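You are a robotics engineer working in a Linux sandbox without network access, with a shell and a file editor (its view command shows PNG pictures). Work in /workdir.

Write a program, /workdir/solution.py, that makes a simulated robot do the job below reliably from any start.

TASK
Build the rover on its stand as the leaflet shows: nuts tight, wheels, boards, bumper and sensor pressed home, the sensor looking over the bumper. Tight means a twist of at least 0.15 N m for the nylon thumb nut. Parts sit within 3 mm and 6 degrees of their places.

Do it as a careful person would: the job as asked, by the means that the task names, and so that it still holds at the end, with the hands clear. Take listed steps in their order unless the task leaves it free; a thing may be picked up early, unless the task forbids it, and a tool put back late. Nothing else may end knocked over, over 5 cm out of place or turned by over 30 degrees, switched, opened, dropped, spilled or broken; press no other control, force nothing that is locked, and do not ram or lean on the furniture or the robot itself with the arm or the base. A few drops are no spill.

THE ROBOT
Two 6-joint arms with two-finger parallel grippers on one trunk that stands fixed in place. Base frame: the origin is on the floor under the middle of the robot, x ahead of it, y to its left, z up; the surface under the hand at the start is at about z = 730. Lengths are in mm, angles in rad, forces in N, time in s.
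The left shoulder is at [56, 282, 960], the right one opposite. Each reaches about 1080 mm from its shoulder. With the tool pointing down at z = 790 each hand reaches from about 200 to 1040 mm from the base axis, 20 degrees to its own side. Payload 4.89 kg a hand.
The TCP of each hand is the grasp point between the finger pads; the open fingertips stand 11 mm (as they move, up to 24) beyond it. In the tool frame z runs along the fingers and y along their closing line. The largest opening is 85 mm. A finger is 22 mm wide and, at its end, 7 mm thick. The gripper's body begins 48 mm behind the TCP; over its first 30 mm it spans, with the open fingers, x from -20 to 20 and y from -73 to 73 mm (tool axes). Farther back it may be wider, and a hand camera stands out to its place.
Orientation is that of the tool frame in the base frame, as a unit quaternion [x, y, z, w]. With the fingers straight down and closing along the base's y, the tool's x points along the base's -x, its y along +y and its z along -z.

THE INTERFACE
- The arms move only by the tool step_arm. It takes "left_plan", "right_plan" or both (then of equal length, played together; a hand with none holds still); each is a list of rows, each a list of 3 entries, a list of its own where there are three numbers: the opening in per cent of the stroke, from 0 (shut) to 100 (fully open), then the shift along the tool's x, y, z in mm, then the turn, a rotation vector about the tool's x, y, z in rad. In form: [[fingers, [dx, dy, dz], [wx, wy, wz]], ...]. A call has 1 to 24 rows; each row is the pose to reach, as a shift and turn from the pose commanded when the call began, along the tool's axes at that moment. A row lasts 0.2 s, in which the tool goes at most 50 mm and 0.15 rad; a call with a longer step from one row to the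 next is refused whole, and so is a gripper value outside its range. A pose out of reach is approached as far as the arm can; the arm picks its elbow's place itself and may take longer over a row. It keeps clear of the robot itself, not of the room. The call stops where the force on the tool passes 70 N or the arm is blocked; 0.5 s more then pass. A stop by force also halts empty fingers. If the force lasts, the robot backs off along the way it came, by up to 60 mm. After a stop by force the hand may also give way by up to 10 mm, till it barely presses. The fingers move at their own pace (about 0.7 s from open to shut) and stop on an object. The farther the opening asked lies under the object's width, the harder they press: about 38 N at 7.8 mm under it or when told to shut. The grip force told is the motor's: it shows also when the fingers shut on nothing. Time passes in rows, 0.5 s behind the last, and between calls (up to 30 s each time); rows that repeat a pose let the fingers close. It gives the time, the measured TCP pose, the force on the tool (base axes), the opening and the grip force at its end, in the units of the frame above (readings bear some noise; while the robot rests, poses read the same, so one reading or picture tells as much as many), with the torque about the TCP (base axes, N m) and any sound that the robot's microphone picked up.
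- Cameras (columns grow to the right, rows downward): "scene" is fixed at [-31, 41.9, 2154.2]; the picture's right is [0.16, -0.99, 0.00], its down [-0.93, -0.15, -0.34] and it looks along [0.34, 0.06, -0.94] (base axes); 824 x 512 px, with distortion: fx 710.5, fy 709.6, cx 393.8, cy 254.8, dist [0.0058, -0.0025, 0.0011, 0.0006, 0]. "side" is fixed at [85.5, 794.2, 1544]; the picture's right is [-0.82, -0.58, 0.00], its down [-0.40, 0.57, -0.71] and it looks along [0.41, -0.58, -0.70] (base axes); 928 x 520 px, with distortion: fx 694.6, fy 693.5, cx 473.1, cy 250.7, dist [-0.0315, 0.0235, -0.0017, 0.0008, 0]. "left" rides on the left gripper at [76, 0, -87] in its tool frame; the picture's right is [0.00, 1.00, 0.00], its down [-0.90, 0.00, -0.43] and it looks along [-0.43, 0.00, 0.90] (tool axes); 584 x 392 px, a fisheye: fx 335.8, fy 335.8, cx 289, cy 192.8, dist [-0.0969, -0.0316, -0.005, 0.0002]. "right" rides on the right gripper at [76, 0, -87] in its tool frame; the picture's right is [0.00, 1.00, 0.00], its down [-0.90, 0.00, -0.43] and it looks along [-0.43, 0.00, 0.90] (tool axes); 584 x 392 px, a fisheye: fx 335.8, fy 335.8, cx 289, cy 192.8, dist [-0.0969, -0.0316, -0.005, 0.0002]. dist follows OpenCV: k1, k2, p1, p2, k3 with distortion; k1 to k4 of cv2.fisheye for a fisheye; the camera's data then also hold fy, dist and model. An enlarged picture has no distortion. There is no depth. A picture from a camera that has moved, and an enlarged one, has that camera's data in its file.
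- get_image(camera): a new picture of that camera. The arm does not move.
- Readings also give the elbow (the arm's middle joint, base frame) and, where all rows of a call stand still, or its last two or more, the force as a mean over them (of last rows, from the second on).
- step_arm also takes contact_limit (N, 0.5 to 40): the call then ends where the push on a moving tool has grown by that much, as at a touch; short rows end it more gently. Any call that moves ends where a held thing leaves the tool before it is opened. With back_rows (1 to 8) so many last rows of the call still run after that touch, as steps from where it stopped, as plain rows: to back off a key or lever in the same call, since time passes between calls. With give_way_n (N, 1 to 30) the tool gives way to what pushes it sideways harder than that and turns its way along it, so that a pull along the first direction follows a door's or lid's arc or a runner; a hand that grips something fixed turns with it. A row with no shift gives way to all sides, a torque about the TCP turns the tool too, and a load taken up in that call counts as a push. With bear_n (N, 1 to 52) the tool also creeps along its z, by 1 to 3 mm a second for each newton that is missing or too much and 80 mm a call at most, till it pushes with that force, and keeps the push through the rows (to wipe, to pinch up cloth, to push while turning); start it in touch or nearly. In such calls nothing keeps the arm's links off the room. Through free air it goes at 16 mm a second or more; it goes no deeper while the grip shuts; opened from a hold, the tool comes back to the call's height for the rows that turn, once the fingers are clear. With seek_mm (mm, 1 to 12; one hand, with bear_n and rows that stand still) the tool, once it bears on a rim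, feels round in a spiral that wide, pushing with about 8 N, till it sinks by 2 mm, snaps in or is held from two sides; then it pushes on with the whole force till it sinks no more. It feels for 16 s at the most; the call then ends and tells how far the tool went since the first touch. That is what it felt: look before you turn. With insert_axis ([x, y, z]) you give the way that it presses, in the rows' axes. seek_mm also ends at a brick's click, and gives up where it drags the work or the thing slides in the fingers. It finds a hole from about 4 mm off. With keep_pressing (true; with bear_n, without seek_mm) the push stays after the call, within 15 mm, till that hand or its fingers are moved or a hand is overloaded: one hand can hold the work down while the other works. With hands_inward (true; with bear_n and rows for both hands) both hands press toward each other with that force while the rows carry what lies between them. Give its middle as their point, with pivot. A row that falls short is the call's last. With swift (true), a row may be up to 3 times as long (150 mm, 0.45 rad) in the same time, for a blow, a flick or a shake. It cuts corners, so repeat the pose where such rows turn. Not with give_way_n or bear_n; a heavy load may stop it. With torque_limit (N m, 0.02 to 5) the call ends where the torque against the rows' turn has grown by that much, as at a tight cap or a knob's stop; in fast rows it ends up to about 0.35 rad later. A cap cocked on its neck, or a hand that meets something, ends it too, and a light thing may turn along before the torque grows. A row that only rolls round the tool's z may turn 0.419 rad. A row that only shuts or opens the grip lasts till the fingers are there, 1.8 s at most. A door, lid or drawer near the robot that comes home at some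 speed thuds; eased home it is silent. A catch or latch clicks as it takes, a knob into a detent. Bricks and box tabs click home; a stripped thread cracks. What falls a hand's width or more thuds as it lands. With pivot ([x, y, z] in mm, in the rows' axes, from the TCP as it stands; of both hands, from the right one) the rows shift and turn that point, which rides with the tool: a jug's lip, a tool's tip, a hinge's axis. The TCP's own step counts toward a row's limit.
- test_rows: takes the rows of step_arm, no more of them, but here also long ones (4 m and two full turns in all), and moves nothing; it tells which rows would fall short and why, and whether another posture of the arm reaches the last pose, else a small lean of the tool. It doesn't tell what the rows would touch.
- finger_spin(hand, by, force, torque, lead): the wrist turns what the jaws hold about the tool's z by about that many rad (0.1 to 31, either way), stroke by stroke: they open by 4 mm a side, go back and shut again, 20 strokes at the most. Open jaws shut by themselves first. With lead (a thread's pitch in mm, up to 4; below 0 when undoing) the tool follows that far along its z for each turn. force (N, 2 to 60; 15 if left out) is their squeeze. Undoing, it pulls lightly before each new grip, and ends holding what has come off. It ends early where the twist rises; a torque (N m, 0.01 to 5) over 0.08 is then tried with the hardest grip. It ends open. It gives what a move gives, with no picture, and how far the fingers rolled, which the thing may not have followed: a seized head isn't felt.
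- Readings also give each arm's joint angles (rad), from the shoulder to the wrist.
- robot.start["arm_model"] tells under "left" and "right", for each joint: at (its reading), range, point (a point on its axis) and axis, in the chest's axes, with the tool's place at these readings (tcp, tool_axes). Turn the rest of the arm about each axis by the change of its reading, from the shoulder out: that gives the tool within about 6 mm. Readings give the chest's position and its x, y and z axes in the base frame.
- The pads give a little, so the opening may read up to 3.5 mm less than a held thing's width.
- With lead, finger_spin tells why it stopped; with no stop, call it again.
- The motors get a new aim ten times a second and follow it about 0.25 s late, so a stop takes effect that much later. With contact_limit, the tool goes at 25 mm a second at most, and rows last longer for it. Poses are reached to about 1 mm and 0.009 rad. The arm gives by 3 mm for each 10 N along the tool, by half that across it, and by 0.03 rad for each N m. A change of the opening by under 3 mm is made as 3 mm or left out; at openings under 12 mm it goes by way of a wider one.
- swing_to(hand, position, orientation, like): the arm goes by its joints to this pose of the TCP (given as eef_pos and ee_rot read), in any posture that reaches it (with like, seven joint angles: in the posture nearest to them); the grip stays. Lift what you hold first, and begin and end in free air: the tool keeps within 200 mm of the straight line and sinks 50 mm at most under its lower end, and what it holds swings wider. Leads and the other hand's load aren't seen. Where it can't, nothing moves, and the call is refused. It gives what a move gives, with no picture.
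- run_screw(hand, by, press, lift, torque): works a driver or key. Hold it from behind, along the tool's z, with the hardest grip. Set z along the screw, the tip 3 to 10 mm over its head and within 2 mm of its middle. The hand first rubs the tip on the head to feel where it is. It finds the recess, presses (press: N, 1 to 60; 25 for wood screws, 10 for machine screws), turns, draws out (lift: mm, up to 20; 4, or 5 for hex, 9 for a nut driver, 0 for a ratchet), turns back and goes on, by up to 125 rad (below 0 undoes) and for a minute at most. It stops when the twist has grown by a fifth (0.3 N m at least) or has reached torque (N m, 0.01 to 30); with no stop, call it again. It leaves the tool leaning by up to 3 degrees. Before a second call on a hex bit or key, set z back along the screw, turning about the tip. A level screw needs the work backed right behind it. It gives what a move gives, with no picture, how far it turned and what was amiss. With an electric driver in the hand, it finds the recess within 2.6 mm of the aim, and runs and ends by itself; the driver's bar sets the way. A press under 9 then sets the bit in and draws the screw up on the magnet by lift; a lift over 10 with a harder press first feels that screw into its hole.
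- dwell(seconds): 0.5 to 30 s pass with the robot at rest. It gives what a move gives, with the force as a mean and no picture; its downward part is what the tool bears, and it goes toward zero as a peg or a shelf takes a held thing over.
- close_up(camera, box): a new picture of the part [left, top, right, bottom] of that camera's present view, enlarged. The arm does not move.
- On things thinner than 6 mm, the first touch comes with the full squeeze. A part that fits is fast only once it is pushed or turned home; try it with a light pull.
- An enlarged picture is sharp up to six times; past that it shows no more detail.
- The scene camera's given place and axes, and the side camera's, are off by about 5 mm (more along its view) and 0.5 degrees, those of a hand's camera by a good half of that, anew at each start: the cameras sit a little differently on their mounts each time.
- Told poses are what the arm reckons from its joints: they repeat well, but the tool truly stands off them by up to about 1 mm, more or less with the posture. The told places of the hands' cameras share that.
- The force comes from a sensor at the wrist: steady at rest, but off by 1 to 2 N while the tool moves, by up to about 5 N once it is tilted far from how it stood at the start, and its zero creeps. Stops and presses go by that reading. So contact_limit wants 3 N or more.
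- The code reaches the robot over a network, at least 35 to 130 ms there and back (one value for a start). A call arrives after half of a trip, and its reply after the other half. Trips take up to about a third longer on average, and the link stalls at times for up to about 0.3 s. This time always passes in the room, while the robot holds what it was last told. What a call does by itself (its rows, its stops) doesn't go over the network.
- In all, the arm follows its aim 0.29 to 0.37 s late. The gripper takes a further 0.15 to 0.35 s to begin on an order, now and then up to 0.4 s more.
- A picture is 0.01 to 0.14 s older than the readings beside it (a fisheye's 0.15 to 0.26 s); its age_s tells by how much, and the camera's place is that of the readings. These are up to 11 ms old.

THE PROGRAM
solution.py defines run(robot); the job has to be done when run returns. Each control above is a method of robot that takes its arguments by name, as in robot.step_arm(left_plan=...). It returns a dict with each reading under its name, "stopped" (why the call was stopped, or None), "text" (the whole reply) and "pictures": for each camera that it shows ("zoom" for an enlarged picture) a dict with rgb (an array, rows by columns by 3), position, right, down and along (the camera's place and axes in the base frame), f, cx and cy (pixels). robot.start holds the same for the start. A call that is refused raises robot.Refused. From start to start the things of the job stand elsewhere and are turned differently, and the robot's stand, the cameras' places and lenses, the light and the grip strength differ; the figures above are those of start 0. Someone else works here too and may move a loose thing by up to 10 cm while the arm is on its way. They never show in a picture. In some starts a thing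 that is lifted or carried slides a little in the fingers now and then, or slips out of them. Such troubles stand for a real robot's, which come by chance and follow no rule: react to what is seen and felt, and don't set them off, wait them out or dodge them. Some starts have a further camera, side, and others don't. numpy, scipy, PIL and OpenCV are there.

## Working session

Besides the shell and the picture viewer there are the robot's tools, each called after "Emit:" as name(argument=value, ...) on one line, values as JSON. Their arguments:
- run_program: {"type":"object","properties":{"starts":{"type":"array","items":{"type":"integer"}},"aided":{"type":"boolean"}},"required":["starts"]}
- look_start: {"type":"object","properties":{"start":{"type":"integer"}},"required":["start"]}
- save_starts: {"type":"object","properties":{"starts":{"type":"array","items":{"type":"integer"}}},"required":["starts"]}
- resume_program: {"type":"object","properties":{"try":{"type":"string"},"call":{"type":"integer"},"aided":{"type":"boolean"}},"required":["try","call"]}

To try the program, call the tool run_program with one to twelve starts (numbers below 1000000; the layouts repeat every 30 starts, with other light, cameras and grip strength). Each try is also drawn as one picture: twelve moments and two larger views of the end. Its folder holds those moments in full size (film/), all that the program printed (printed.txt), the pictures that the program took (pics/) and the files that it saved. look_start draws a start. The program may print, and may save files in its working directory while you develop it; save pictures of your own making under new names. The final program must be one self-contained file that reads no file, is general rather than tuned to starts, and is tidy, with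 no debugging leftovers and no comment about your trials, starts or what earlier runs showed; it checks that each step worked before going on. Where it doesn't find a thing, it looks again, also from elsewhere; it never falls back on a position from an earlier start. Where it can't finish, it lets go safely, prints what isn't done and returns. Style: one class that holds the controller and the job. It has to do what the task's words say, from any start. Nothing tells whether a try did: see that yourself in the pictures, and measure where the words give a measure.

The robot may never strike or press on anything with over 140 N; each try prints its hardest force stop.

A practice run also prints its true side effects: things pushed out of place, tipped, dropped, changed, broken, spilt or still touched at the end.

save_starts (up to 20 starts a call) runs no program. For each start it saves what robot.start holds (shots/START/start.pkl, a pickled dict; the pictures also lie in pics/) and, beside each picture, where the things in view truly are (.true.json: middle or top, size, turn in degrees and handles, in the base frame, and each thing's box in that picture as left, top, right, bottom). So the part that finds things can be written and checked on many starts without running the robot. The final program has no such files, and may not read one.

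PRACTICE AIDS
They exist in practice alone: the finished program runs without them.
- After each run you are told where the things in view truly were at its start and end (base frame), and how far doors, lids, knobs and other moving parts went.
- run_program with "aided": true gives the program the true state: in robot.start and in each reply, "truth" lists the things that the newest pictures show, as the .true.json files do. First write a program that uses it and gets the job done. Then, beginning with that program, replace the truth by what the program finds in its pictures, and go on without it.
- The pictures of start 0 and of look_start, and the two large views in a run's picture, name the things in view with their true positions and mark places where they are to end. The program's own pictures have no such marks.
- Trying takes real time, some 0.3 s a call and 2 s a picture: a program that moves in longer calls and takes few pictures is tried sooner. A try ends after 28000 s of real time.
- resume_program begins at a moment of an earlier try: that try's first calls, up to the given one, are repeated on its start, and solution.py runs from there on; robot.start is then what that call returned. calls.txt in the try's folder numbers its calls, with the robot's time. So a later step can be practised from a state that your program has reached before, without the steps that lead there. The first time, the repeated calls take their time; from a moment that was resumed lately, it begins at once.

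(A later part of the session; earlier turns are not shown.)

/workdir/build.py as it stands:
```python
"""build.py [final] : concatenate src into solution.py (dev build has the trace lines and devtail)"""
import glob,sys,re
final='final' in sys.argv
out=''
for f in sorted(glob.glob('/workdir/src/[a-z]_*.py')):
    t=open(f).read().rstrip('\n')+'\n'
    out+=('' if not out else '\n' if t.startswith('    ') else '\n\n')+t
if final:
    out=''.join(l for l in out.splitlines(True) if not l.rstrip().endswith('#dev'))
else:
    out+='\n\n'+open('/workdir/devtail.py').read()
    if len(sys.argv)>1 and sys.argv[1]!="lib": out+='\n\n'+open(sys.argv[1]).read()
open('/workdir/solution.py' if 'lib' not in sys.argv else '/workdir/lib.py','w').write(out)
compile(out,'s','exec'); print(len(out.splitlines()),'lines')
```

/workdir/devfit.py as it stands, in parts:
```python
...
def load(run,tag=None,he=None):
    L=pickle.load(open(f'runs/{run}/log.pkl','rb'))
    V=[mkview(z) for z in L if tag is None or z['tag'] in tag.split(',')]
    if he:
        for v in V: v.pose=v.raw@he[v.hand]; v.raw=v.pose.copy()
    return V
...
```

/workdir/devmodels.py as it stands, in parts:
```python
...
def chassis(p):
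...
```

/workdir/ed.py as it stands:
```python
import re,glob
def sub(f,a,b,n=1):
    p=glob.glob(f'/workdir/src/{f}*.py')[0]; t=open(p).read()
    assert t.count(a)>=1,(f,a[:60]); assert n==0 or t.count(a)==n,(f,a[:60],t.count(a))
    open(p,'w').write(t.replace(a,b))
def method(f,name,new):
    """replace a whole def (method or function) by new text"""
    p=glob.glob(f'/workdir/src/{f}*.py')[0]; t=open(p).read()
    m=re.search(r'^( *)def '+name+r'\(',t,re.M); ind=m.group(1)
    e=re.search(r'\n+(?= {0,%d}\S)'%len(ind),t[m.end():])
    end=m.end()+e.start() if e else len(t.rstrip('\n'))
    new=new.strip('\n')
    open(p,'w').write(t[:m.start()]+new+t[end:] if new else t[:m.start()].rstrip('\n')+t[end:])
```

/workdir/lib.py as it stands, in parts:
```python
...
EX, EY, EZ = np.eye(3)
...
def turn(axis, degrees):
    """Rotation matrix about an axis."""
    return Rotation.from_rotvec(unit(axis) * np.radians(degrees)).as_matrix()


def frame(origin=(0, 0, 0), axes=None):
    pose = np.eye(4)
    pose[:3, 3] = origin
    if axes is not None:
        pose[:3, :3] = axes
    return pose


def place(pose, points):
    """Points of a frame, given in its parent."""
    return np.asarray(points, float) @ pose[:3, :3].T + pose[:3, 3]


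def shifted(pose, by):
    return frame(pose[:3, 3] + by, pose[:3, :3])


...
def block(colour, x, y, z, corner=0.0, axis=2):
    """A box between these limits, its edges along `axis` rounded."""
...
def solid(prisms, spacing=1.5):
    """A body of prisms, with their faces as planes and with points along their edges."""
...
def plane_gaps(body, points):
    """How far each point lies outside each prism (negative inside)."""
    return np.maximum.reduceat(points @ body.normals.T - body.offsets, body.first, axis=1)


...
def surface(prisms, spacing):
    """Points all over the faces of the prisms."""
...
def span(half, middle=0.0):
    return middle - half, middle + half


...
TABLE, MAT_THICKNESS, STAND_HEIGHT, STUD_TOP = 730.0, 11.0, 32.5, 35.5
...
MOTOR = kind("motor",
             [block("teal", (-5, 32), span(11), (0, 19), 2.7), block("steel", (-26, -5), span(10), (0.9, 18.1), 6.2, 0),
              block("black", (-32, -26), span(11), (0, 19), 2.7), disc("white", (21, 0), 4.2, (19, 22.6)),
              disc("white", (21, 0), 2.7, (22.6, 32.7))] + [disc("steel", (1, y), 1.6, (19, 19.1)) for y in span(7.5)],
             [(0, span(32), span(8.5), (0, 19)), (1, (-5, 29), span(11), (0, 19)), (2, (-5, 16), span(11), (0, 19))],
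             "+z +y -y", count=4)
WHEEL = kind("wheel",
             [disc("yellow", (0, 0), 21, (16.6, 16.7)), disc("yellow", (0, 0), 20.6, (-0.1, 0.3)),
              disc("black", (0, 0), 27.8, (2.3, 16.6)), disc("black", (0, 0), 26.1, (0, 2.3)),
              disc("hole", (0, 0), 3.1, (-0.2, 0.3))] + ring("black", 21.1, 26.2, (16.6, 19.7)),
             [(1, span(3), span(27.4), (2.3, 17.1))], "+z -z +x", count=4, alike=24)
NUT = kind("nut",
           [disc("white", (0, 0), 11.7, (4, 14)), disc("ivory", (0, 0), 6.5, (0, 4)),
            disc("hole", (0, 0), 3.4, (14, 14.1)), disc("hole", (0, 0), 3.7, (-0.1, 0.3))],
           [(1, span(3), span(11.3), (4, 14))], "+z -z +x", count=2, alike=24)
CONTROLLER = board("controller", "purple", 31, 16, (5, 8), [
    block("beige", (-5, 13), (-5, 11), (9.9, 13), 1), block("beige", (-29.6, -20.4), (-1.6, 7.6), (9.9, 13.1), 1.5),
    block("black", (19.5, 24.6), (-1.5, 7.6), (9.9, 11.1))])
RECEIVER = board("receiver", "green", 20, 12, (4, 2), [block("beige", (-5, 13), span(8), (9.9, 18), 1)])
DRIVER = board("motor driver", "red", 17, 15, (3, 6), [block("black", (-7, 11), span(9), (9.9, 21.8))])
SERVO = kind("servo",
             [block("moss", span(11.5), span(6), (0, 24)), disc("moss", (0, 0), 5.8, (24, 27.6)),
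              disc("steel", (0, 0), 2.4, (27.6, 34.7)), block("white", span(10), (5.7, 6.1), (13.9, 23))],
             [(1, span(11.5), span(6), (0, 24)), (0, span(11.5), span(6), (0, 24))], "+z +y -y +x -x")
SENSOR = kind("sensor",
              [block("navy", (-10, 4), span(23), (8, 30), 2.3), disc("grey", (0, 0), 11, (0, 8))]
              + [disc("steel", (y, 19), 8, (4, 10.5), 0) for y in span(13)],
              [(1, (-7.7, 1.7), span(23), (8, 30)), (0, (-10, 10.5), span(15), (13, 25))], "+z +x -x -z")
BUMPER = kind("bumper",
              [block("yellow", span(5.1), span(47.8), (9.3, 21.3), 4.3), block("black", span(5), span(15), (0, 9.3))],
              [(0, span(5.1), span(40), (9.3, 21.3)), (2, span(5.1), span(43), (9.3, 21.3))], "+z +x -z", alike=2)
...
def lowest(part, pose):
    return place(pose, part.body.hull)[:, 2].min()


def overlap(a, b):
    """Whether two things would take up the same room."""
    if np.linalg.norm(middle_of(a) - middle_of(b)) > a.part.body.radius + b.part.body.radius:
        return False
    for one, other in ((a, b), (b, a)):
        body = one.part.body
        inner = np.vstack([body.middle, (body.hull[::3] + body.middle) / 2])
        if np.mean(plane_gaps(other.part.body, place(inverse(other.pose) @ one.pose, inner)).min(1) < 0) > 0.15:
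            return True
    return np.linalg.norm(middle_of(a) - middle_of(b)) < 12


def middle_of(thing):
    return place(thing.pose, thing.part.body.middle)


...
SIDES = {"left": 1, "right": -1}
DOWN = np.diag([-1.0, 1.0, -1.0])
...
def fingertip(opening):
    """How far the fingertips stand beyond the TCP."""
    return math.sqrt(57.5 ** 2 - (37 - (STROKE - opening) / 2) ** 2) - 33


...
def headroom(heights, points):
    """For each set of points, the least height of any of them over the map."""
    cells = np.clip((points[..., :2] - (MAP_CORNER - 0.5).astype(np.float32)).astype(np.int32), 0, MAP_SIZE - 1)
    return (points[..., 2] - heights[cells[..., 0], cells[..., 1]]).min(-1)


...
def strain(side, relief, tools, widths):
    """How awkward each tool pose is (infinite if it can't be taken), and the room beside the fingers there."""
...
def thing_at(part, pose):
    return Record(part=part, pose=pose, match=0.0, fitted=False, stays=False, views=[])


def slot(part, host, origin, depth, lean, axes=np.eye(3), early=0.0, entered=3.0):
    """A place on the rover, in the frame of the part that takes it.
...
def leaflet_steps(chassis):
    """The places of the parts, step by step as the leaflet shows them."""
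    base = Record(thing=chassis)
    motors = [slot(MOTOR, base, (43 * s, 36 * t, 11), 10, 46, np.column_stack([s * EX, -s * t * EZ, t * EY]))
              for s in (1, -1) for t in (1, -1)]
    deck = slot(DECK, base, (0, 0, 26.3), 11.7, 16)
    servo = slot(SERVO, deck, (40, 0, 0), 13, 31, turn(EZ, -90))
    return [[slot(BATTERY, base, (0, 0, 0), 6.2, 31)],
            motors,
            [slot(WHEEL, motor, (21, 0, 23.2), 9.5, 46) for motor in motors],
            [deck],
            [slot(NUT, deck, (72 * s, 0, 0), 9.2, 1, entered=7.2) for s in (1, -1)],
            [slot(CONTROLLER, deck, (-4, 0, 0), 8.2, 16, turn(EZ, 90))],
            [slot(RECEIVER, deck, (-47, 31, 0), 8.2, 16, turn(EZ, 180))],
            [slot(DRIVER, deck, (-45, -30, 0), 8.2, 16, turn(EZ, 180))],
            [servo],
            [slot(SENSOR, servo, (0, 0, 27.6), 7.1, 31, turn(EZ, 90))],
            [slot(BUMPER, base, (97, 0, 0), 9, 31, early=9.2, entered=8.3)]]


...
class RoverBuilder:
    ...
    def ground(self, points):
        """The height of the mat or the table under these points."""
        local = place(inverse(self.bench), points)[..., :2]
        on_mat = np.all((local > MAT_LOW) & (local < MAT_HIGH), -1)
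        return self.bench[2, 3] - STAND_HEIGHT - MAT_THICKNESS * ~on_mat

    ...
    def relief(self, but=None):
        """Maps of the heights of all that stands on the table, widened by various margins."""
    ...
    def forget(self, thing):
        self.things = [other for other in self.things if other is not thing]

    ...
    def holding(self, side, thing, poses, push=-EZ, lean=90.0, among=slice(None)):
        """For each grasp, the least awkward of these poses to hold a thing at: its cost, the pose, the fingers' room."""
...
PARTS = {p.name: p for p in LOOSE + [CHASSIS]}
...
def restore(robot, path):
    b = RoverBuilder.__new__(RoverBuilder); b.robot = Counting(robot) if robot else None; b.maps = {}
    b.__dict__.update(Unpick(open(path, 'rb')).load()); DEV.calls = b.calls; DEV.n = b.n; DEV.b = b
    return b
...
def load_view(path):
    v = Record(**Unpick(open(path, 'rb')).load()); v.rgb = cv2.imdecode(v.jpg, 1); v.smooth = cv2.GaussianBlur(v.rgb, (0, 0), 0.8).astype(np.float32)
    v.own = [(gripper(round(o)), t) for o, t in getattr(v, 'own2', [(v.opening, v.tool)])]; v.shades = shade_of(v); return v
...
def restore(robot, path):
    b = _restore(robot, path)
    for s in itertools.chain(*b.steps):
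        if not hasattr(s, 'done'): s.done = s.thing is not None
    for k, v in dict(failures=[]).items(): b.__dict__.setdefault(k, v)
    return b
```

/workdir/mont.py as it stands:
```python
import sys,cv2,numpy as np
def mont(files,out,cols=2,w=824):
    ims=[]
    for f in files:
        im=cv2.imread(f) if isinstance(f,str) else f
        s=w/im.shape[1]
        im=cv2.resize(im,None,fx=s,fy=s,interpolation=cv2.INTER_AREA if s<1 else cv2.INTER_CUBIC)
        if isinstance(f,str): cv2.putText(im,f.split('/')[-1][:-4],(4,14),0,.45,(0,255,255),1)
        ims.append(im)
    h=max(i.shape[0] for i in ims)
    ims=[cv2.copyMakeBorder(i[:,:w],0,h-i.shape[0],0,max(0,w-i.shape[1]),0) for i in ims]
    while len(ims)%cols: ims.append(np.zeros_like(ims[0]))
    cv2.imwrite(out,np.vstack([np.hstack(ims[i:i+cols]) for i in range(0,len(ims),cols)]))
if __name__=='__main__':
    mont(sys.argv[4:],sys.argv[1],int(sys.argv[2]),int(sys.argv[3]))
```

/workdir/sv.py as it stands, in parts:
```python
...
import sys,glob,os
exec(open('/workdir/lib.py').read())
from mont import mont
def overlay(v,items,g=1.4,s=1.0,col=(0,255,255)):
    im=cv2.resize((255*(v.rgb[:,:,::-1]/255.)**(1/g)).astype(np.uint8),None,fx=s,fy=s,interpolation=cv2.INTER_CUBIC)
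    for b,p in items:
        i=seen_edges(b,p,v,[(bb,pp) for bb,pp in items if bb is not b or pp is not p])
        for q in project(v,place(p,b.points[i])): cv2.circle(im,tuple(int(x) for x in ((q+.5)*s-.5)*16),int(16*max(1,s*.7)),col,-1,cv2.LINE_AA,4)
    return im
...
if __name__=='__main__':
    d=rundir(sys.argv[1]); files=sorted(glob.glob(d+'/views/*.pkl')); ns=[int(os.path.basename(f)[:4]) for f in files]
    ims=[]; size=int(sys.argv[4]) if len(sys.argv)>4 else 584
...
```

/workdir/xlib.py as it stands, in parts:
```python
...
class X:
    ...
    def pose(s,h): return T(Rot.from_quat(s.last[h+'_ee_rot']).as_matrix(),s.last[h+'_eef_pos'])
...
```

View /workdir/v/b.png

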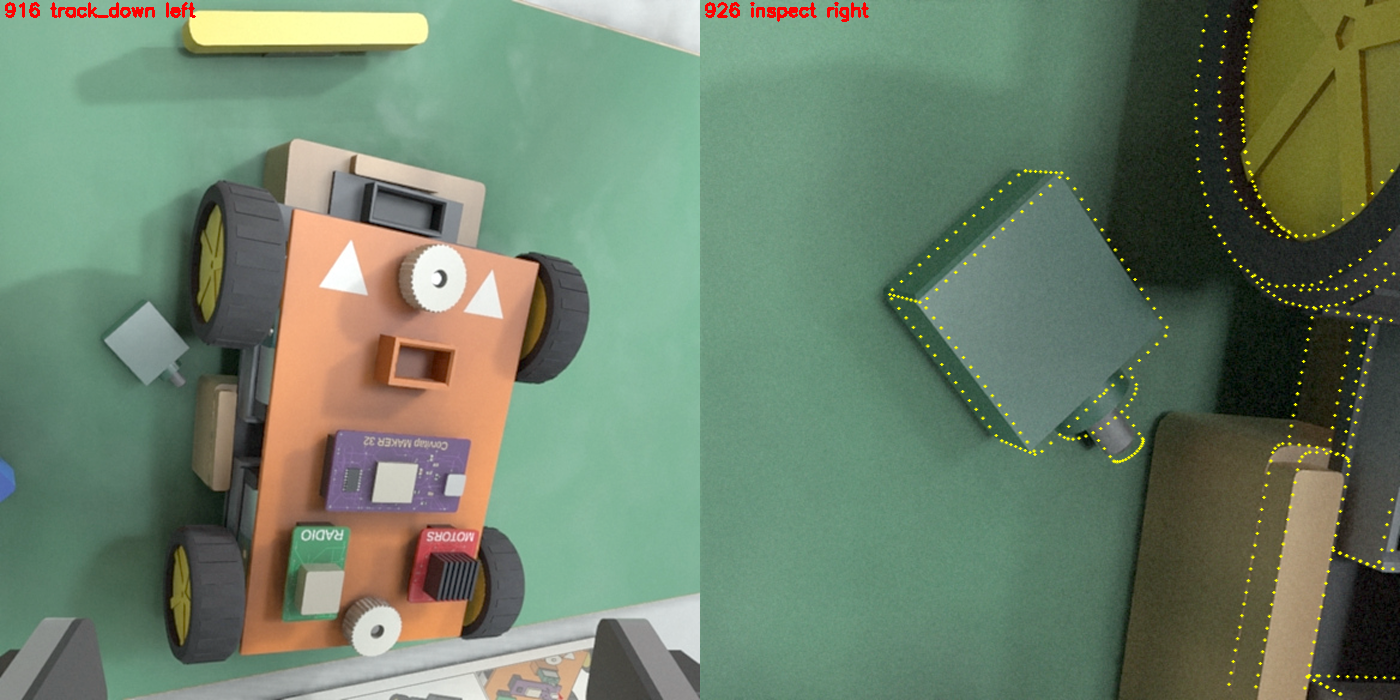

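View /workdir/v/a.png

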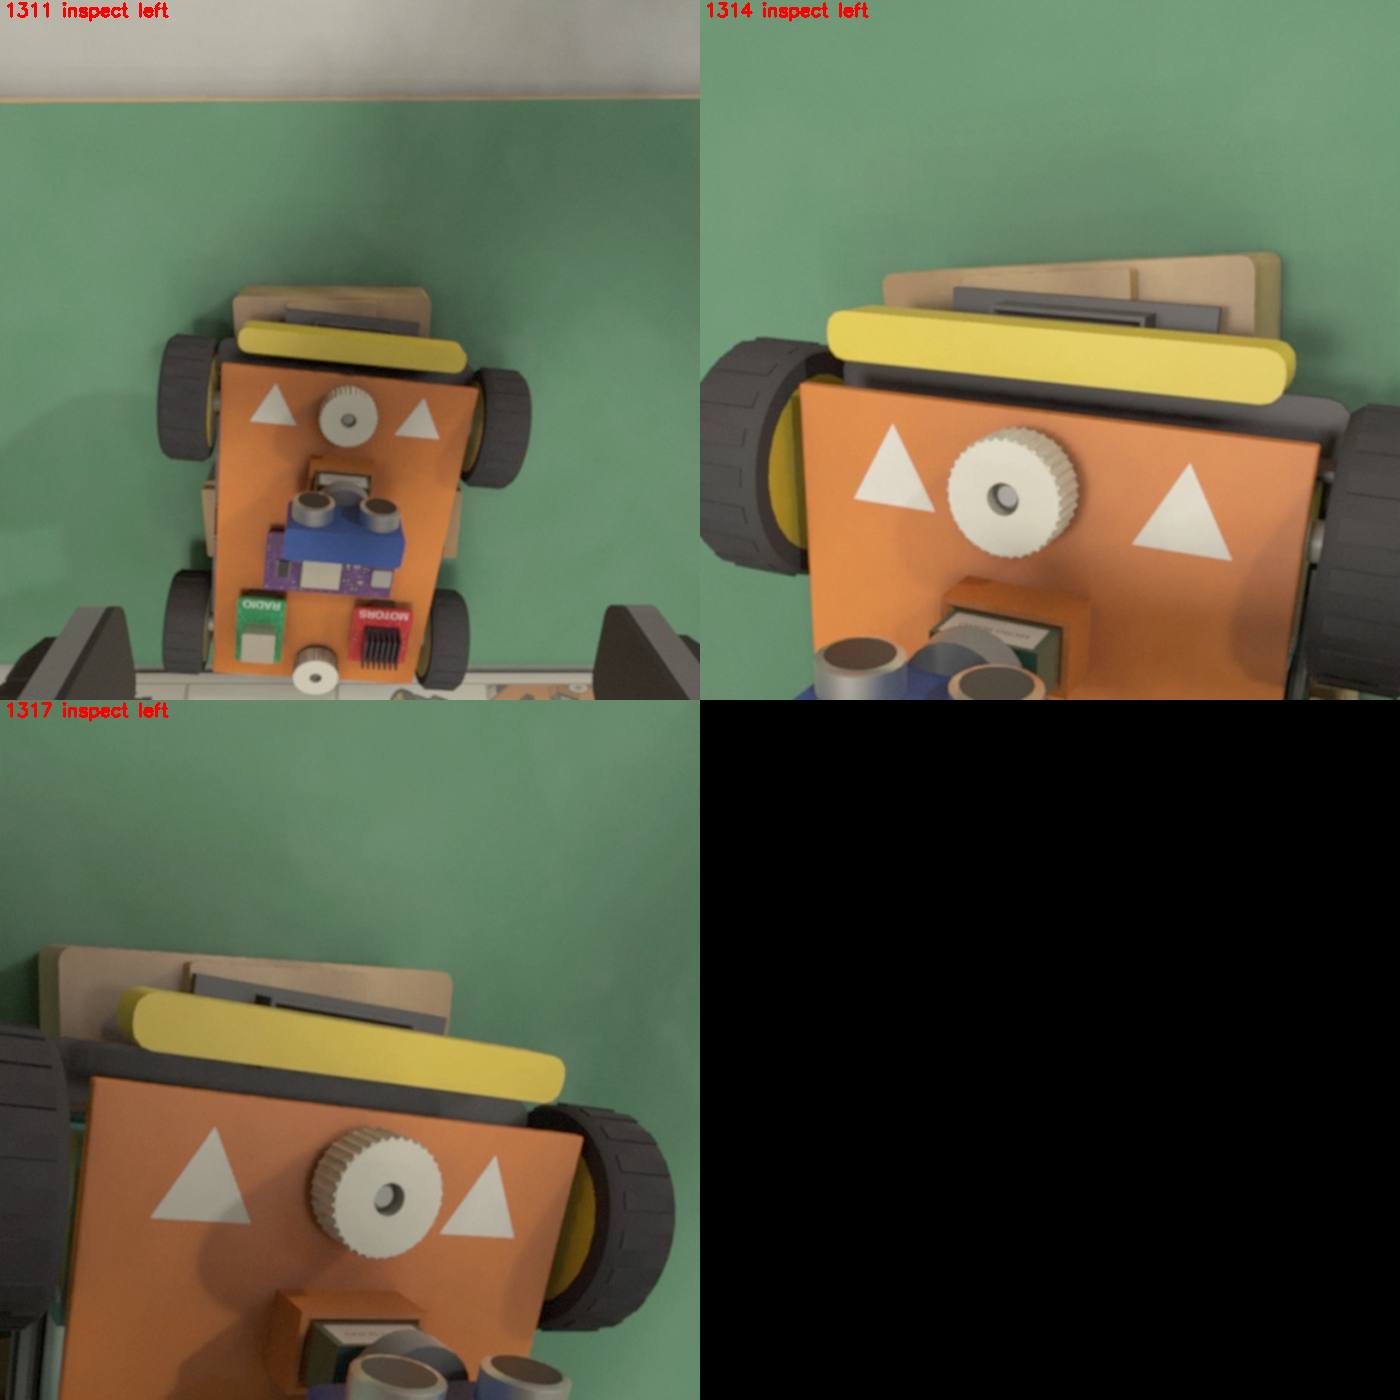

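```bash
cd /workdir && cp -r src src_026 && cat > t20.py <<'EOF'
exec(open('/workdir/lib.py').read())
from mont import mont
from sv import overlay
d='/workdir/runs/025_start30'
b=restore(None,d+'/ck/0077.pkl')
import glob
fs=sorted(glob.glob(d+'/views/*.pkl'))[:8]
ims=[]
for hy,hx in ((70,22),):
    body=solid([block("wood",span(hx),span(hy),(-STAND_HEIGHT,-2.9),3.5)])
    for f in fs[1:7]:
        v=load_view(f); ims.append(overlay(v,[(body,b.chassis.pose)],s=1.2))
mont(ims,'/workdir/v/a.png',3,700)
EOF
python3 t20.py
```

```text
(no output)
```

View /workdir/v/a.png

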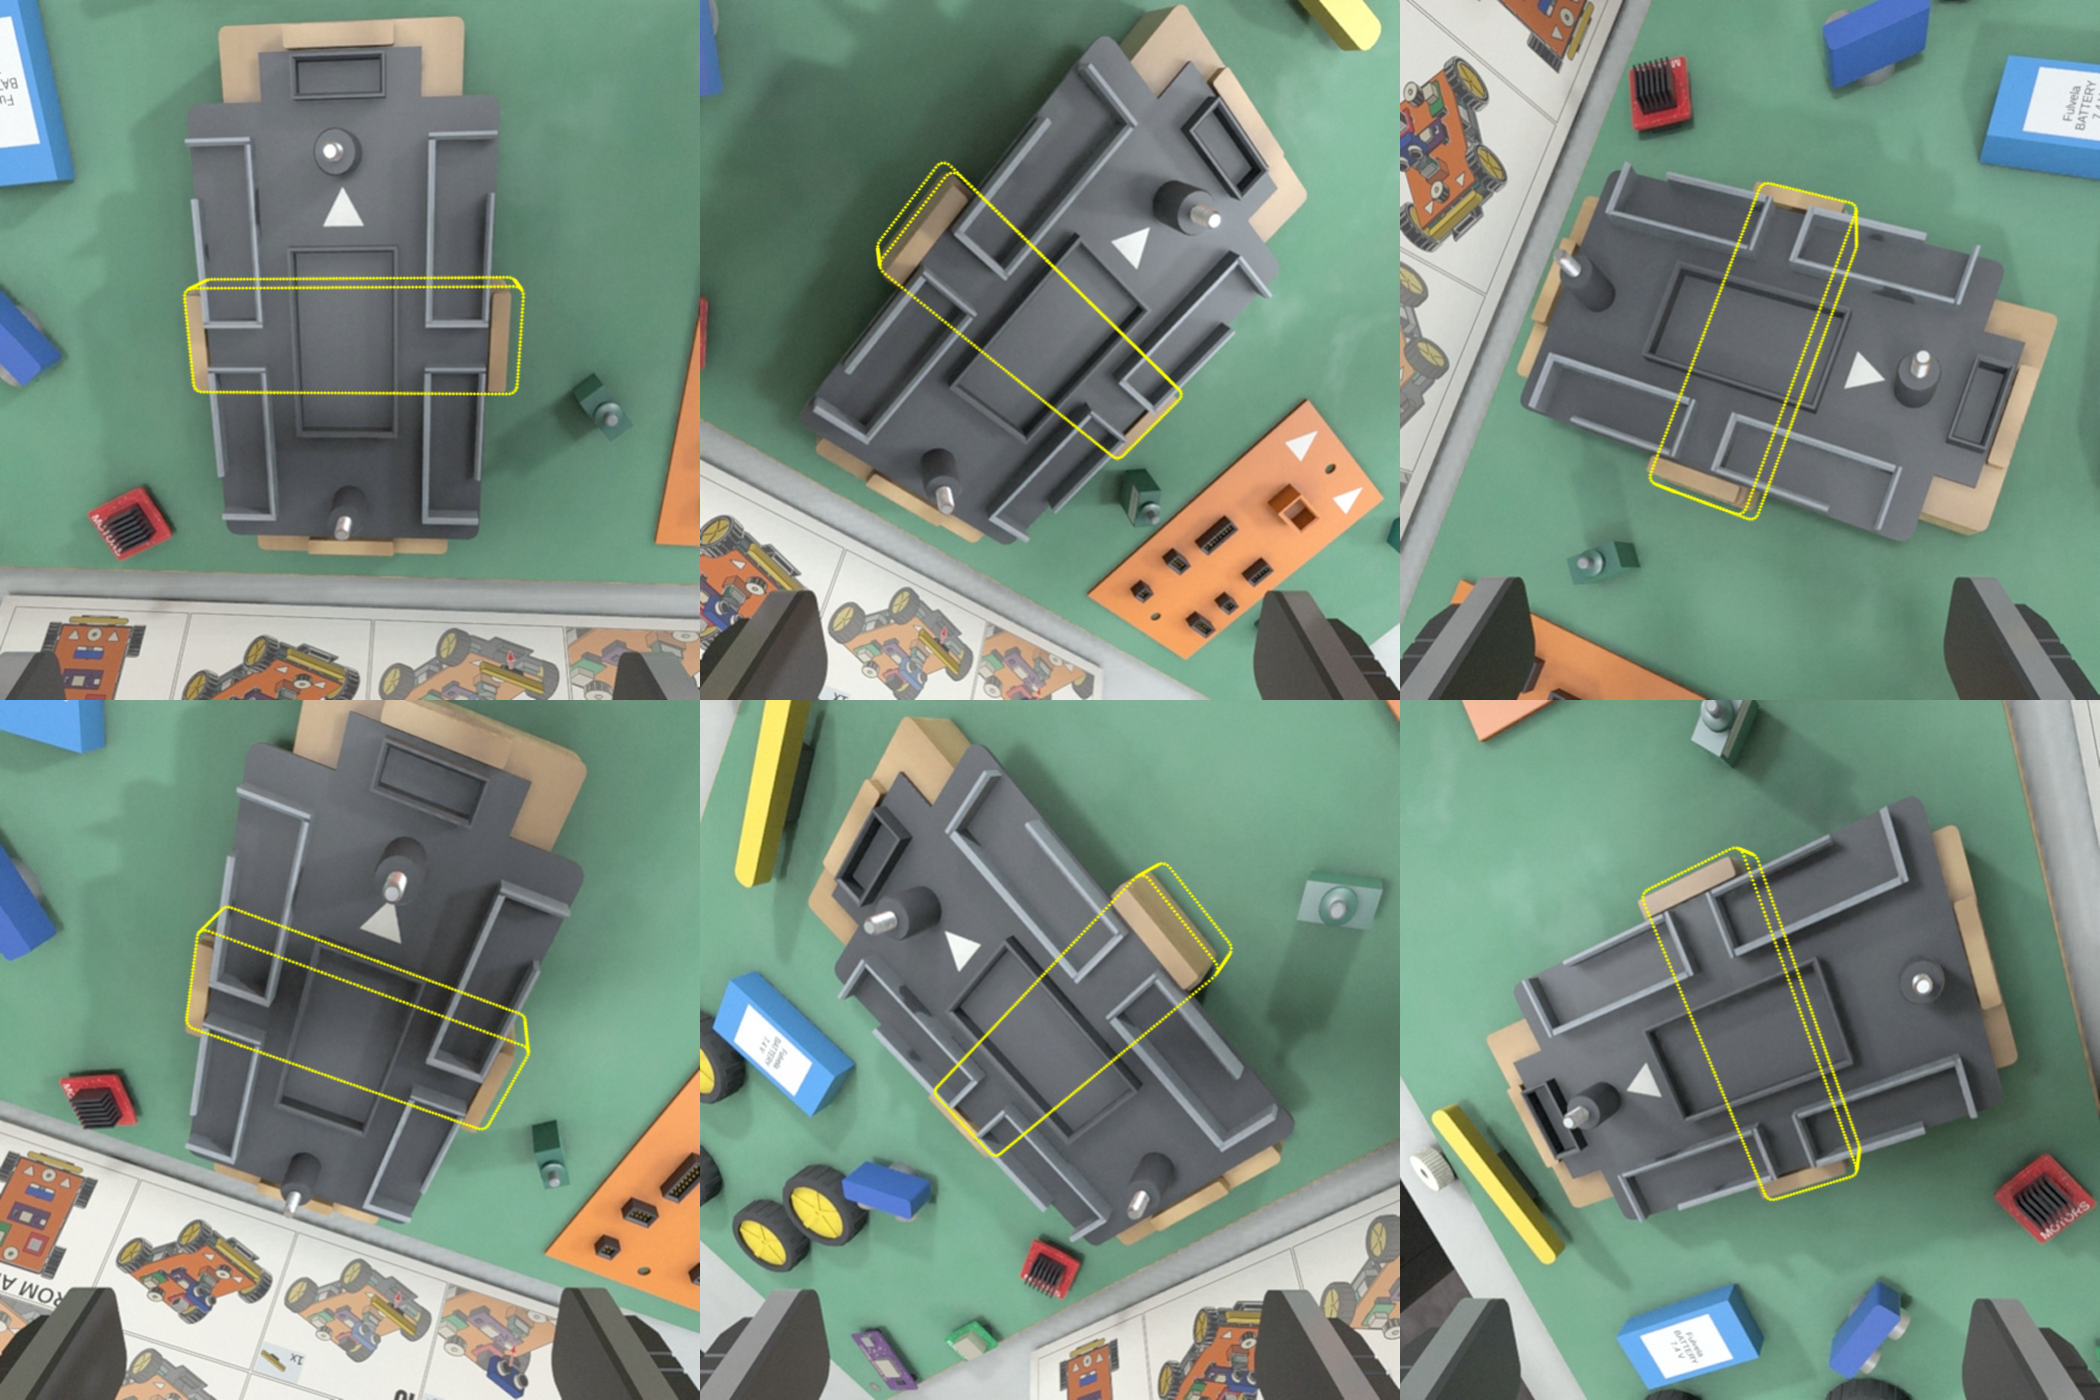

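```bash
cd /workdir && cat > e30.py <<'EOF'
from ed import *
# 1 overlap
sub('d','''    return np.linalg.norm(middle_of(a) - middle_of(b)) < 12
''','''    return not (a.fitted or b.fitted) and np.linalg.norm(middle_of(a) - middle_of(b)) < 12
''')
# 6 boards
sub('g','''            [slot(CONTROLLER, deck, (-4, 0, 0), 8.2, 16, turn(EZ, 90))],
            [slot(RECEIVER, deck, (-47, 31, 0), 8.2, 16, turn(EZ, 180))],
            [slot(DRIVER, deck, (-45, -30, 0), 8.2, 16, turn(EZ, 180))],
''','''            [slot(CONTROLLER, deck, (-4, 0, 0), 8.2, 16, turn(EZ, 90), entered=4.5)],
            [slot(RECEIVER, deck, (-47, 31, 0), 8.2, 16, turn(EZ, 180), entered=4.5)],
            [slot(DRIVER, deck, (-45, -30, 0), 8.2, 16, turn(EZ, 180), entered=4.5)],
''')
EOF
python3 e30.py && grep -h -E "^\[[0-9 ]+\] (PLAN|in|sought|pressed)" runs/025_start*/trace.txt | awk '/PLAN/{p=$4} p=="controller"||p=="receiver"||(p=="motor"&&/driver/){f=1} /PLAN/{f=(p=="controller"||p=="receiver"||$5=="driver")} f&&!/PLAN/{print p,$3,$4,$5,$6}' | cut -c1-40 | tr '\n' '|' | cut -c1-3500
```

```text
controller in 1.50 [-0.39 0.03|controller pressed 18 0.50 [-4.8|controller pressed 23 snap 1.20|receiver in 6.92 [ 0.13|receiver sought 7 1.62 [|receiver pressed 18 snap 1.40|motor in 6.93 [-0.12 -0.59|motor sought 7 1.53 [-0.12|motor pressed 18 snap 1.10|controller in 6.89 [ 0.35|controller sought 7 1.19 [-0.45|controller pressed 18 0.30 [-3.9|controller pressed 23 snap 0.90|receiver in 13.30 [ -0.59|receiver sought 7 13.30 [|receiver sought 7 13.30 [|receiver sought 12 5.79 [|receiver in 10.91 [ 0.29|receiver sought 7 10.71 [|receiver sought 7 5.51 [|receiver sought 12 3.81 [|receiver in 10.43 [ -0.37|receiver sought 7 10.33 [|receiver sought 7 10.13 [|receiver sought 12 3.93 [|receiver in 8.89 [ 0.37|receiver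 sought 7 8.39 [-0.13|receiver sought 7 8.20 [-0.63|receiver sought 12 3.70 [-2.23|receiver in 8.68 [-0.51 -0.23|receiver sought 7 8.29 [-0.61|receiver sought 7 8.19 [-0.61|receiver sought 12 3.49 [-1.51|receiver pressed 18 snap 2.60|motor in 7.48 [-0.35 -0.38|motor sought 7 5.58 [|motor sought 7 2.88 [|motor pressed 18 snap 3.60|
```

```bash
cd /workdir && cat > t21.py <<'EOF'
exec(open('/workdir/lib.py').read())
rng=np.random.default_rng(1)
def intrusion(b,pts): return -min(plane_gaps(t.part.body, place(inverse(t.pose), pts)).min() for t in b.things if t.fitted)
cases=[]
for ck,parts in (('0102',[MOTOR]),('0207',[MOTOR]),('0228',[WHEEL]),('0315',[WHEEL]),('0404',[NUT]),('0664',[CONTROLLER,RECEIVER,DRIVER]),('0886',[SERVO,SENSOR,BUMPER])):
    for part in parts:
        b=restore(None,f'/workdir/runs/025_start30/ck/{ck}.pkl')
        b.things=[t for t in b.things if t.fitted]
        skin=surface(part.body.prisms,4); res=[]
        while len(res)<30:
            R=turn(EZ,rng.uniform(0,360))@part.rests[rng.integers(len(part.rests))]
            p=frame(axes=R); m=place(b.chassis.pose,(rng.uniform(-115,160),rng.uniform(-130,130),0))
            p=shifted(p,np.r_[m[:2]-place(p,part.body.middle)[:2],b.ground(m)-lowest(part,p)])
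            d=-intrusion(b,place(p,skin))
            if not 0<d<12: continue
            t=thing_at(part,p); b.things.append(t)
            ok=any(np.isfinite(b.holding(s,t,t.pose@part.turns).costs).any() for s in SIDES)
            under=np.mean(headroom(b.relief(but=t)[0],place(p,skin)[:,None])<-2)
            b.forget(t); res.append((ok,under))
            if not ok: cases.append((ck,part.name,p,under))
        res=np.array(res); print(ck,part.name,'holdable',res[:,0].mean().round(2),'under',(res[:,1]>0.01).mean().round(2),'under of the rest',np.sort(res[res[:,0]==0,1]),flush=True)
pickle.dump(cases,open('cases.pkl','wb'))
EOF
timeout 560 python3 t21.py
```

```text
0102 motor holdable 0.9 under 0.53 under of the rest [0.06 0.15 0.17]
0207 motor holdable 0.87 under 0.53 under of the rest [0.   0.09 0.28 0.4 ]
0228 wheel holdable 1.0 under 0.33 under of the rest []
0315 wheel holdable 0.97 under 0.37 under of the rest [0.01]
0404 nut holdable 0.6 under 0.47 under of the rest [0.   0.   0.   0.   0.08 0.17 0.4  0.46 0.5  0.6  0.61 1.  ]
0664 controller holdable 0.8 under 0.6 under of the rest [0.01 0.08 0.1  0.11 0.17 0.28]
0664 receiver holdable 0.83 under 0.6 under of the rest [0.03 0.03 0.07 0.29 0.64]
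0664 motor driver holdable 0.8 under 0.37 under of the rest [0.01 0.02 0.02 0.17 0.37 0.38]
0886 servo holdable 0.67 under 0.33 under of the rest [0.   0.   0.   0.   0.11 0.21 0.28 0.39 0.57 0.59]
0886 sensor holdable 0.67 under 0.4 under of the rest [0.   0.   0.01 0.02 0.03 0.05 0.06 0.12 0.33 0.5 ]
0886 bumper holdable 0.9 under 0.4 under of the rest [0.   0.09 0.64]
```

```bash
cd /workdir && python3 build.py lib && cat > t22.py <<'EOF'
exec(open('/workdir/lib.py').read())
def approaches():
    return [turn(EZ, yaw) @ turn(EX, roll) @ turn(EY, pitch) @ DOWN
            for yaw in range(0, 360, 15) for roll in (0, -20, 20) for pitch in (0, -20, 20, -40, 40, -55, 55)]
def pinches(thing):
    skin, middle = place(thing.pose, surface(thing.part.body.prisms, 2)), middle_of(thing)
    for axes in approaches():
        x, y, z = ((skin - middle) @ axes).T
        for aside in (0, -7, 7, -14, 14, -22, 22):
            between = np.abs(x - aside) < 8
            for bite in (4, 8) if between.sum()>30 else ():
                tip = z[between].min() + bite
                taken = y[(np.abs(x - aside) < 12.5) & (z < tip + 1)]
                width = 3 * np.ceil(np.ptp(taken) / 3)
                if width < 75:
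                    yield frame(middle + axes @ [aside, (taken.max() + taken.min()) / 2, tip - fingertip(width)], axes), width, abs(aside) / 15 + 4 / bite
def pushes(b,thing):
    skin, middle = place(thing.pose, surface(thing.part.body.prisms, 3)), middle_of(thing)
    bare=b.relief(but=thing); around=b.relief()
    def buried(heights,shift): return np.mean(headroom(heights,(skin+shift)[:,None])<-2)
    out=[]
    for a in range(0,360,15):
        way=turn(EZ,a)[:,0]
        path=[buried(bare[0],s*way) for s in range(0,70,5)]
        n=len(path) if max(path)<path[0]+0.03 else int(np.argmax(np.array(path)>=path[0]+0.03))
        if n<4: continue
        length=5*(n-1)
        across=np.cross(EZ,way); u,v,z=(skin-middle)@way,(skin-middle)@across,skin[:,2]
        tools=[]
        for aside in (0,-8,8):
            band=np.abs(v-aside)<12
            if band.sum()<20: continue
            for h in (z[band].min()+3,z[band].max()-4):
                for back in (10,15):
                    for axes in [turn(EZ,a+yaw)@turn(EX,r)@turn(EY,p)@DOWN for yaw in (0,90,180,270) for r in (0,-25,25,-45,45) for p in (0,-25,25,-45,45)]:
                        tip=np.r_[(middle+way*(u[band].min()-back)+across*aside)[:2],h+11*abs(axes[2,0])+7*abs(axes[2,1])]
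                        if tip[2]-11*abs(axes[2,0])-7*abs(axes[2,1])<z[band].max()-2: tools.append(frame(tip-axes[:,2]*fingertip(0),axes))
        tools=np.array(tools)
        for side in SIDES:
            c=strain(side,around,tools,np.zeros(len(tools)))[0]
            for s in (15,length):
                ok=np.isfinite(c)
                if ok.any(): c[ok]+=strain(side,bare,frame(way*s)@tools[ok],np.zeros(ok.sum()))[0]
            if np.isfinite(c).any(): out.append((a,length)); break
    return out
for ck,name,p,under in pickle.load(open('cases.pkl','rb')):
    b=restore(None,f'/workdir/runs/025_start30/ck/{ck}.pkl'); b.things=[t for t in b.things if t.fitted]
    t=thing_at(PARTS[name],p); b.things.append(t); t0=time.time()
    tools,widths,costs=map(np.array,zip(*pinches(t)))
    c=min((strain(s,b.relief(but=t),tools,widths)[0]+costs).min() for s in SIDES); t1=time.time()
    print(name,round(under,2),place(inverse(b.chassis.pose),middle_of(t))[:2].round(),'pinch',round(c,1),round(t1-t0,1),'push',len(pushes(b,t)),round(time.time()-t1,1),flush=True)
EOF
timeout 570 python3 t22.py
```

```text
2281 lines
motor 0.17 [33. 71.] pinch 0.5 3.0 push 3 2.4
motor 0.15 [43. 79.] pinch 0.5 2.0 push 3 2.8
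motor 0.06 [ 54. -65.] pinch 0.5 1.4 push 0 1.7
motor 0.4 [ 28. -64.] pinch 0.7 1.1 push 0 1.6
motor 0.0 [-102.  -66.] pinch 0.5 1.7 push 5 2.7
motor 0.09 [98. 75.] pinch 0.5 2.7 push 6 4.4
motor 0.28 [-46. -74.] pinch 0.5 1.4 push 2 2.1
wheel 0.01 [-114.   90.] pinch 0.5 2.7 push 15 6.3
nut 0.17 [ 96. -64.] pinch 1.8 1.1 push 0 1.4
nut 0.4 [28. 66.] pinch inf 1.1 push 0 1.4
nut 0.6 [-20. -59.] pinch inf 1.1 push 0 1.7
nut 0.0 [-112.  -16.] pinch 0.8 1.5 push 4 2.2
nut 0.61 [13. 62.] pinch inf 0.8 push 0 2.9
nut 0.5 [-90. -69.] pinch 1.3 1.1 push 0 3.5
nut 0.08 [-31.  84.] pinch 0.5 1.3 push 8 4.3
nut 0.0 [-18. -84.] pinch 0.5 1.5 push 7 3.1
nut 0.0 [-99.  93.] pinch 0.5 1.5 push 14 5.3
nut 1.0 [78. 66.] pinch inf 0.9 push 0 6.8
nut 0.0 [106.  60.] pinch 1.0 1.1 push 0 2.0
nut 0.46 [-92. -64.] pinch inf 1.0 push 0 2.3
controller 0.17 [-14. -80.] pinch 0.8 1.3 push 2 2.0
controller 0.1 [-5. 81.] pinch 0.5 1.3 push 0 1.9
controller 0.01 [-112.  -69.] pinch 0.5 1.2 push 7 3.0
controller 0.28 [-38. -80.] pinch 0.8 1.3 push 1 2.0
controller 0.08 [-111.  -59.] pinch 0.8 1.3 push 3 3.2
controller 0.11 [ 2. 82.] pinch 0.5 1.5 push 0 2.1
receiver 0.03 [-109.   70.] pinch 0.8 1.5 push 10 3.6
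receiver 0.29 [-86.  78.] pinch 0.8 1.2 push 5 2.6
receiver 0.03 [110.  63.] pinch 0.5 1.3 push 1 1.7
receiver 0.07 [25. 81.] pinch 0.5 1.1 push 2 1.8
receiver 0.64 [-15. -60.] pinch inf 1.0 push 0 1.9
motor driver 0.02 [-4. 84.] pinch 0.5 1.9 push 6 3.5
motor driver 0.02 [-11.  84.] pinch 0.5 2.0 push 6 3.5
motor driver 0.38 [-37.  73.] pinch 0.8 1.1 push 1 2.0
motor driver 0.01 [-111.  -54.] pinch 1.0 1.1 push 3 2.3
motor driver 0.37 [ 44. -77.] pinch 0.5 1.3 push 2 2.3
motor driver 0.17 [ 25. -76.] pinch 0.8 1.3 push 1 1.9
servo 0.0 [120. -58.] pinch 0.5 1.2 push 4 3.0
servo 0.28 [ 7. 70.] pinch 0.8 1.3 push 2 2.4
servo 0.0 [28. 90.] pinch 0.5 1.6 push 8 4.7
servo 0.0 [-104.  -53.] pinch 1.0 1.2 push 3 2.3
servo 0.57 [-7. 62.] pinch 1.4 1.1 push 0 1.9
servo 0.59 [ 57. -76.] pinch inf 1.0 push 0 1.9
servo 0.21 [42. 81.] pinch 0.5 1.0 push 2 2.1
servo 0.39 [ 37. -73.] pinch 1.0 1.0 push 0 1.8
servo 0.11 [100.  64.] pinch 1.0 1.2 push 0 1.4
servo 0.0 [-84.  87.] pinch 0.5 1.3 push 7 2.8
sensor 0.01 [-111.  -58.] pinch 0.5 1.2 push 6 2.7
sensor 0.02 [114. -73.] pinch 0.5 2.6 push 5 3.0
sensor 0.06 [109.  67.] pinch 0.5 2.8 push 9 4.1
sensor 0.0 [147.  45.] pinch 0.5 4.1 push 18 10.8
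sensor 0.0 [119.  79.] pinch 0.5 3.3 push 10 6.2
sensor 0.5 [-32.  70.] pinch 0.5 1.5 push 1 2.2
sensor 0.12 [ 92. -90.] pinch 0.5 2.4 push 9 4.9
sensor 0.03 [-18.  81.] pinch 0.5 1.8 push 1 1.9
sensor 0.33 [  5. -73.] pinch 0.5 1.4 push 2 2.1
sensor 0.05 [-18. -80.] pinch 0.5 1.6 push 1 1.9
bumper 0.09 [-110.  -63.] pinch 1.3 1.2 push 1 1.7
bumper 0.64 [ 63. -69.] pinch 2.6 1.0 push 0 3.0
bumper 0.0 [45. 86.] pinch 0.5 1.6 push 4 2.9
```

```bash
cd /workdir && grep -h " rover " runs/025_start2[89]/trace.txt runs/025_start30/trace.txt runs/023*/trace.txt | grep -v -E "TROUBLE|INJ" | awk '{print $4}' | sort -n | awk '{a[NR]=$1} END{print NR, a[1], a[int(NR*.02)], a[int(NR*.1)], a[int(NR*.25)], a[int(NR*.5)], a[NR]}'; grep -E " rover |PLAN|INJ" runs/025_start31/trace.txt | sed -n '/\[6[0-9][0-9] /,$p' | cut -c1-100 | head -50
```

```text
497 0.61 0.66 0.70 0.75 0.89 0.97
[603 1366] rover 0.96 [-0.07  0.09  0.04  0.01  0.   -0.  ]
[616 1400] rover 0.96 [-0.05 -0.11 -0.01  0.    0.   -0.07]
[629 1432] rover 0.95 [-0.28 -0.17  0.05  0.    0.   -0.13]
[642 1465] rover 0.96 [ 0.12 -0.22  0.04  0.    0.   -0.02]
[655 1512] rover 0.96 [-0.01  0.17 -0.21  0.01  0.   -0.14]
[671 1534] rover 0.96 [ 0.63  0.42  0.03  0.01 -0.   -1.04]
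[681 1551] PLAN controller right cost 0.47 w 32.00 rooms 4.00 4.00 spot [643.72 -64.05 799.36] z [ 0
[691 1571] rover 0.92 [ 0.03  0.03  0.02 -0.01 -0.04  0.01]
[694 1574] rover 0.90 [-0.26  0.03 -0.11 -0.01 -0.03 -0.06]
[705 1596] PLAN receiver right cost 0.52 w 24.00 rooms 4.00 4.00 spot [685.53 -96.28 799.13] z [-0. 
[714 1618] INJECTED receiver [685.43 -96.56 836.58] from rover [-33.4   66.36  62.76]
[729 1643] PLAN receiver right cost 11.03 w 24.00 rooms 4.00 1 pass [ 600.    0. 1020.] z [-0.23  0.
[753 1698] rover 0.59 [ 0.31 -2.08  0.27  0.   -0.   -0.62]
[756 1702] rover 0.72 [-1.37 -0.09  0.12  0.    0.   -1.87]
[764 1721] rover 0.85 [-0.2   0.46  0.79  0.   -0.   -1.06]
[767 1724] rover 0.91 [-0.09 -0.05  0.81 -0.01 -0.01 -0.03]
[775 1752] rover 0.93 [-0.69 -0.74  0.62 -0.01 -0.01  0.99]
[778 1755] rover 0.94 [-0.12  0.2   0.21 -0.01 -0.    0.16]
[807 1808] PLAN receiver right cost 0.60 w 24.00 rooms 4.00 4.00 spot [ 681.96 -100.51  801.98] z [-
[817 1831] rover 0.73 [ 0.65 -1.29  0.13 -0.03  0.01  0.39]
[820 1834] rover 0.72 [ 0.01 -0.48 -0.16 -0.02  0.01  0.19]
[828 1861] rover 0.78 [-1.81 -4.07  0.52 -0.01  0.01  2.82]
[831 1864] rover 0.77 [ 0.72 -0.36 -0.29 -0.01  0.01  0.54]
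[843 1890] PLAN motor driver right cost 0.51 w 30.00 rooms 4.00 4.00 spot [682.04 -42.55 802.17] z [
[852 1908] INJECTED motor driver [681.46 -41.96 843.45] from rover [-46.09 -16.64  67.21]
[883 1960] PLAN motor driver left cost 2.51 w 18.00 rooms 4.00 4.00 shift [600.   136.   741.27] z [
[908 2005] PLAN motor driver left cost 0.46 w 30.00 rooms 4.00 4.00 spot [682.04 -42.55 802.17] z [ 
[918 2024] rover 0.69 [ 1.17  3.42 -0.81 -0.01  0.01  0.1 ]
[921 2028] rover 0.67 [ 1.36 -0.51 -0.08 -0.01 -0.01  0.77]
[949 2074] PLAN servo left cost 0.30 w 12.00 rooms 4.00 4.00 spot [599.44 -69.89 801.5 ] z [-0.  0. 
[960 2101] rover 0.68 [-0.91 -0.48 -0.28 -0.02  0.02 -0.33]
[963 2105] rover 0.66 [ 0.03  0.46  0.19 -0.02  0.01  0.03]
[971 2118] rover 0.62 [-0.41 -0.43 -0.27 -0.02  0.02 -0.43]
[975 2125] rover 0.69 [ 0.12  0.06  2.57 -0.05 -0.    0.4 ]
[985 2146] PLAN sensor right cost 0.20 w 20.50 rooms 4.00 4.00 spot [598.36 -69.98 831.34] z [-0.13 
[997 2174] INJECTED sensor [598.09 -69.97 874.29] from rover [-4.97 55.65 94.01]
[1018 2206] PLAN sensor right cost 4.87 w 46.00 rooms 2.00 4.00 spot [598.36 -69.98 831.34] z [ 0.12
[1030 2236] rover 0.29 [-1.52  6.15  0.45  0.    0.01  1.54]
[1030 2236] TROUBLE the rover isn't where it was 
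[1047 2266] rover 0.84 [ 0.3  -0.3   0.16 -0.02  0.04 -0.1 ]
[1056 2279] PLAN sensor right cost 0.04 w 20.50 rooms 4.00 4.00 spot [592.03 -61.63 831.52] z [-0.  
[1065 2298] rover 0.71 [ 0.25  0.82  0.01 -0.02  0.03 -0.15]
[1068 2302] rover 0.74 [-0.27  0.1   0.   -0.01  0.02 -0.04]
[1077 2320] PLAN bumper right cost 3.60 w 10.20 rooms 2.00 2.00 spot [535.19 -54.24 787.15] z [-0.  
[1087 2341] INJECTED bumper [535.43 -53.98 826.59] from rover [104.08  -1.05  48.92]
[1105 2374] PLAN bumper left cost 13.78 w 12.00 rooms 4.00 1 pass [ 600.    0. 1020.] z [ 0.09 -0.49
[1152 2484] PLAN bumper right cost 13.78 w 12.00 rooms 4.00 1 pass [ 600.    0. 1020.] z [ 0.   -0.5
[1207 2600] PLAN bumper right cost 13.78 w 12.00 rooms 4.00 1 pass [ 600.    0. 1020.] z [-0.5   0.0
[1247 2684] PLAN bumper right cost 13.78 w 12.00 rooms 4.00 1 pass [ 600.    0. 1020.] z [-0.5  -0.0
[1272 2737] rover 0.83 [ 0.13 -0.63  0.18 -0.02  0.01 -0.  ]
```

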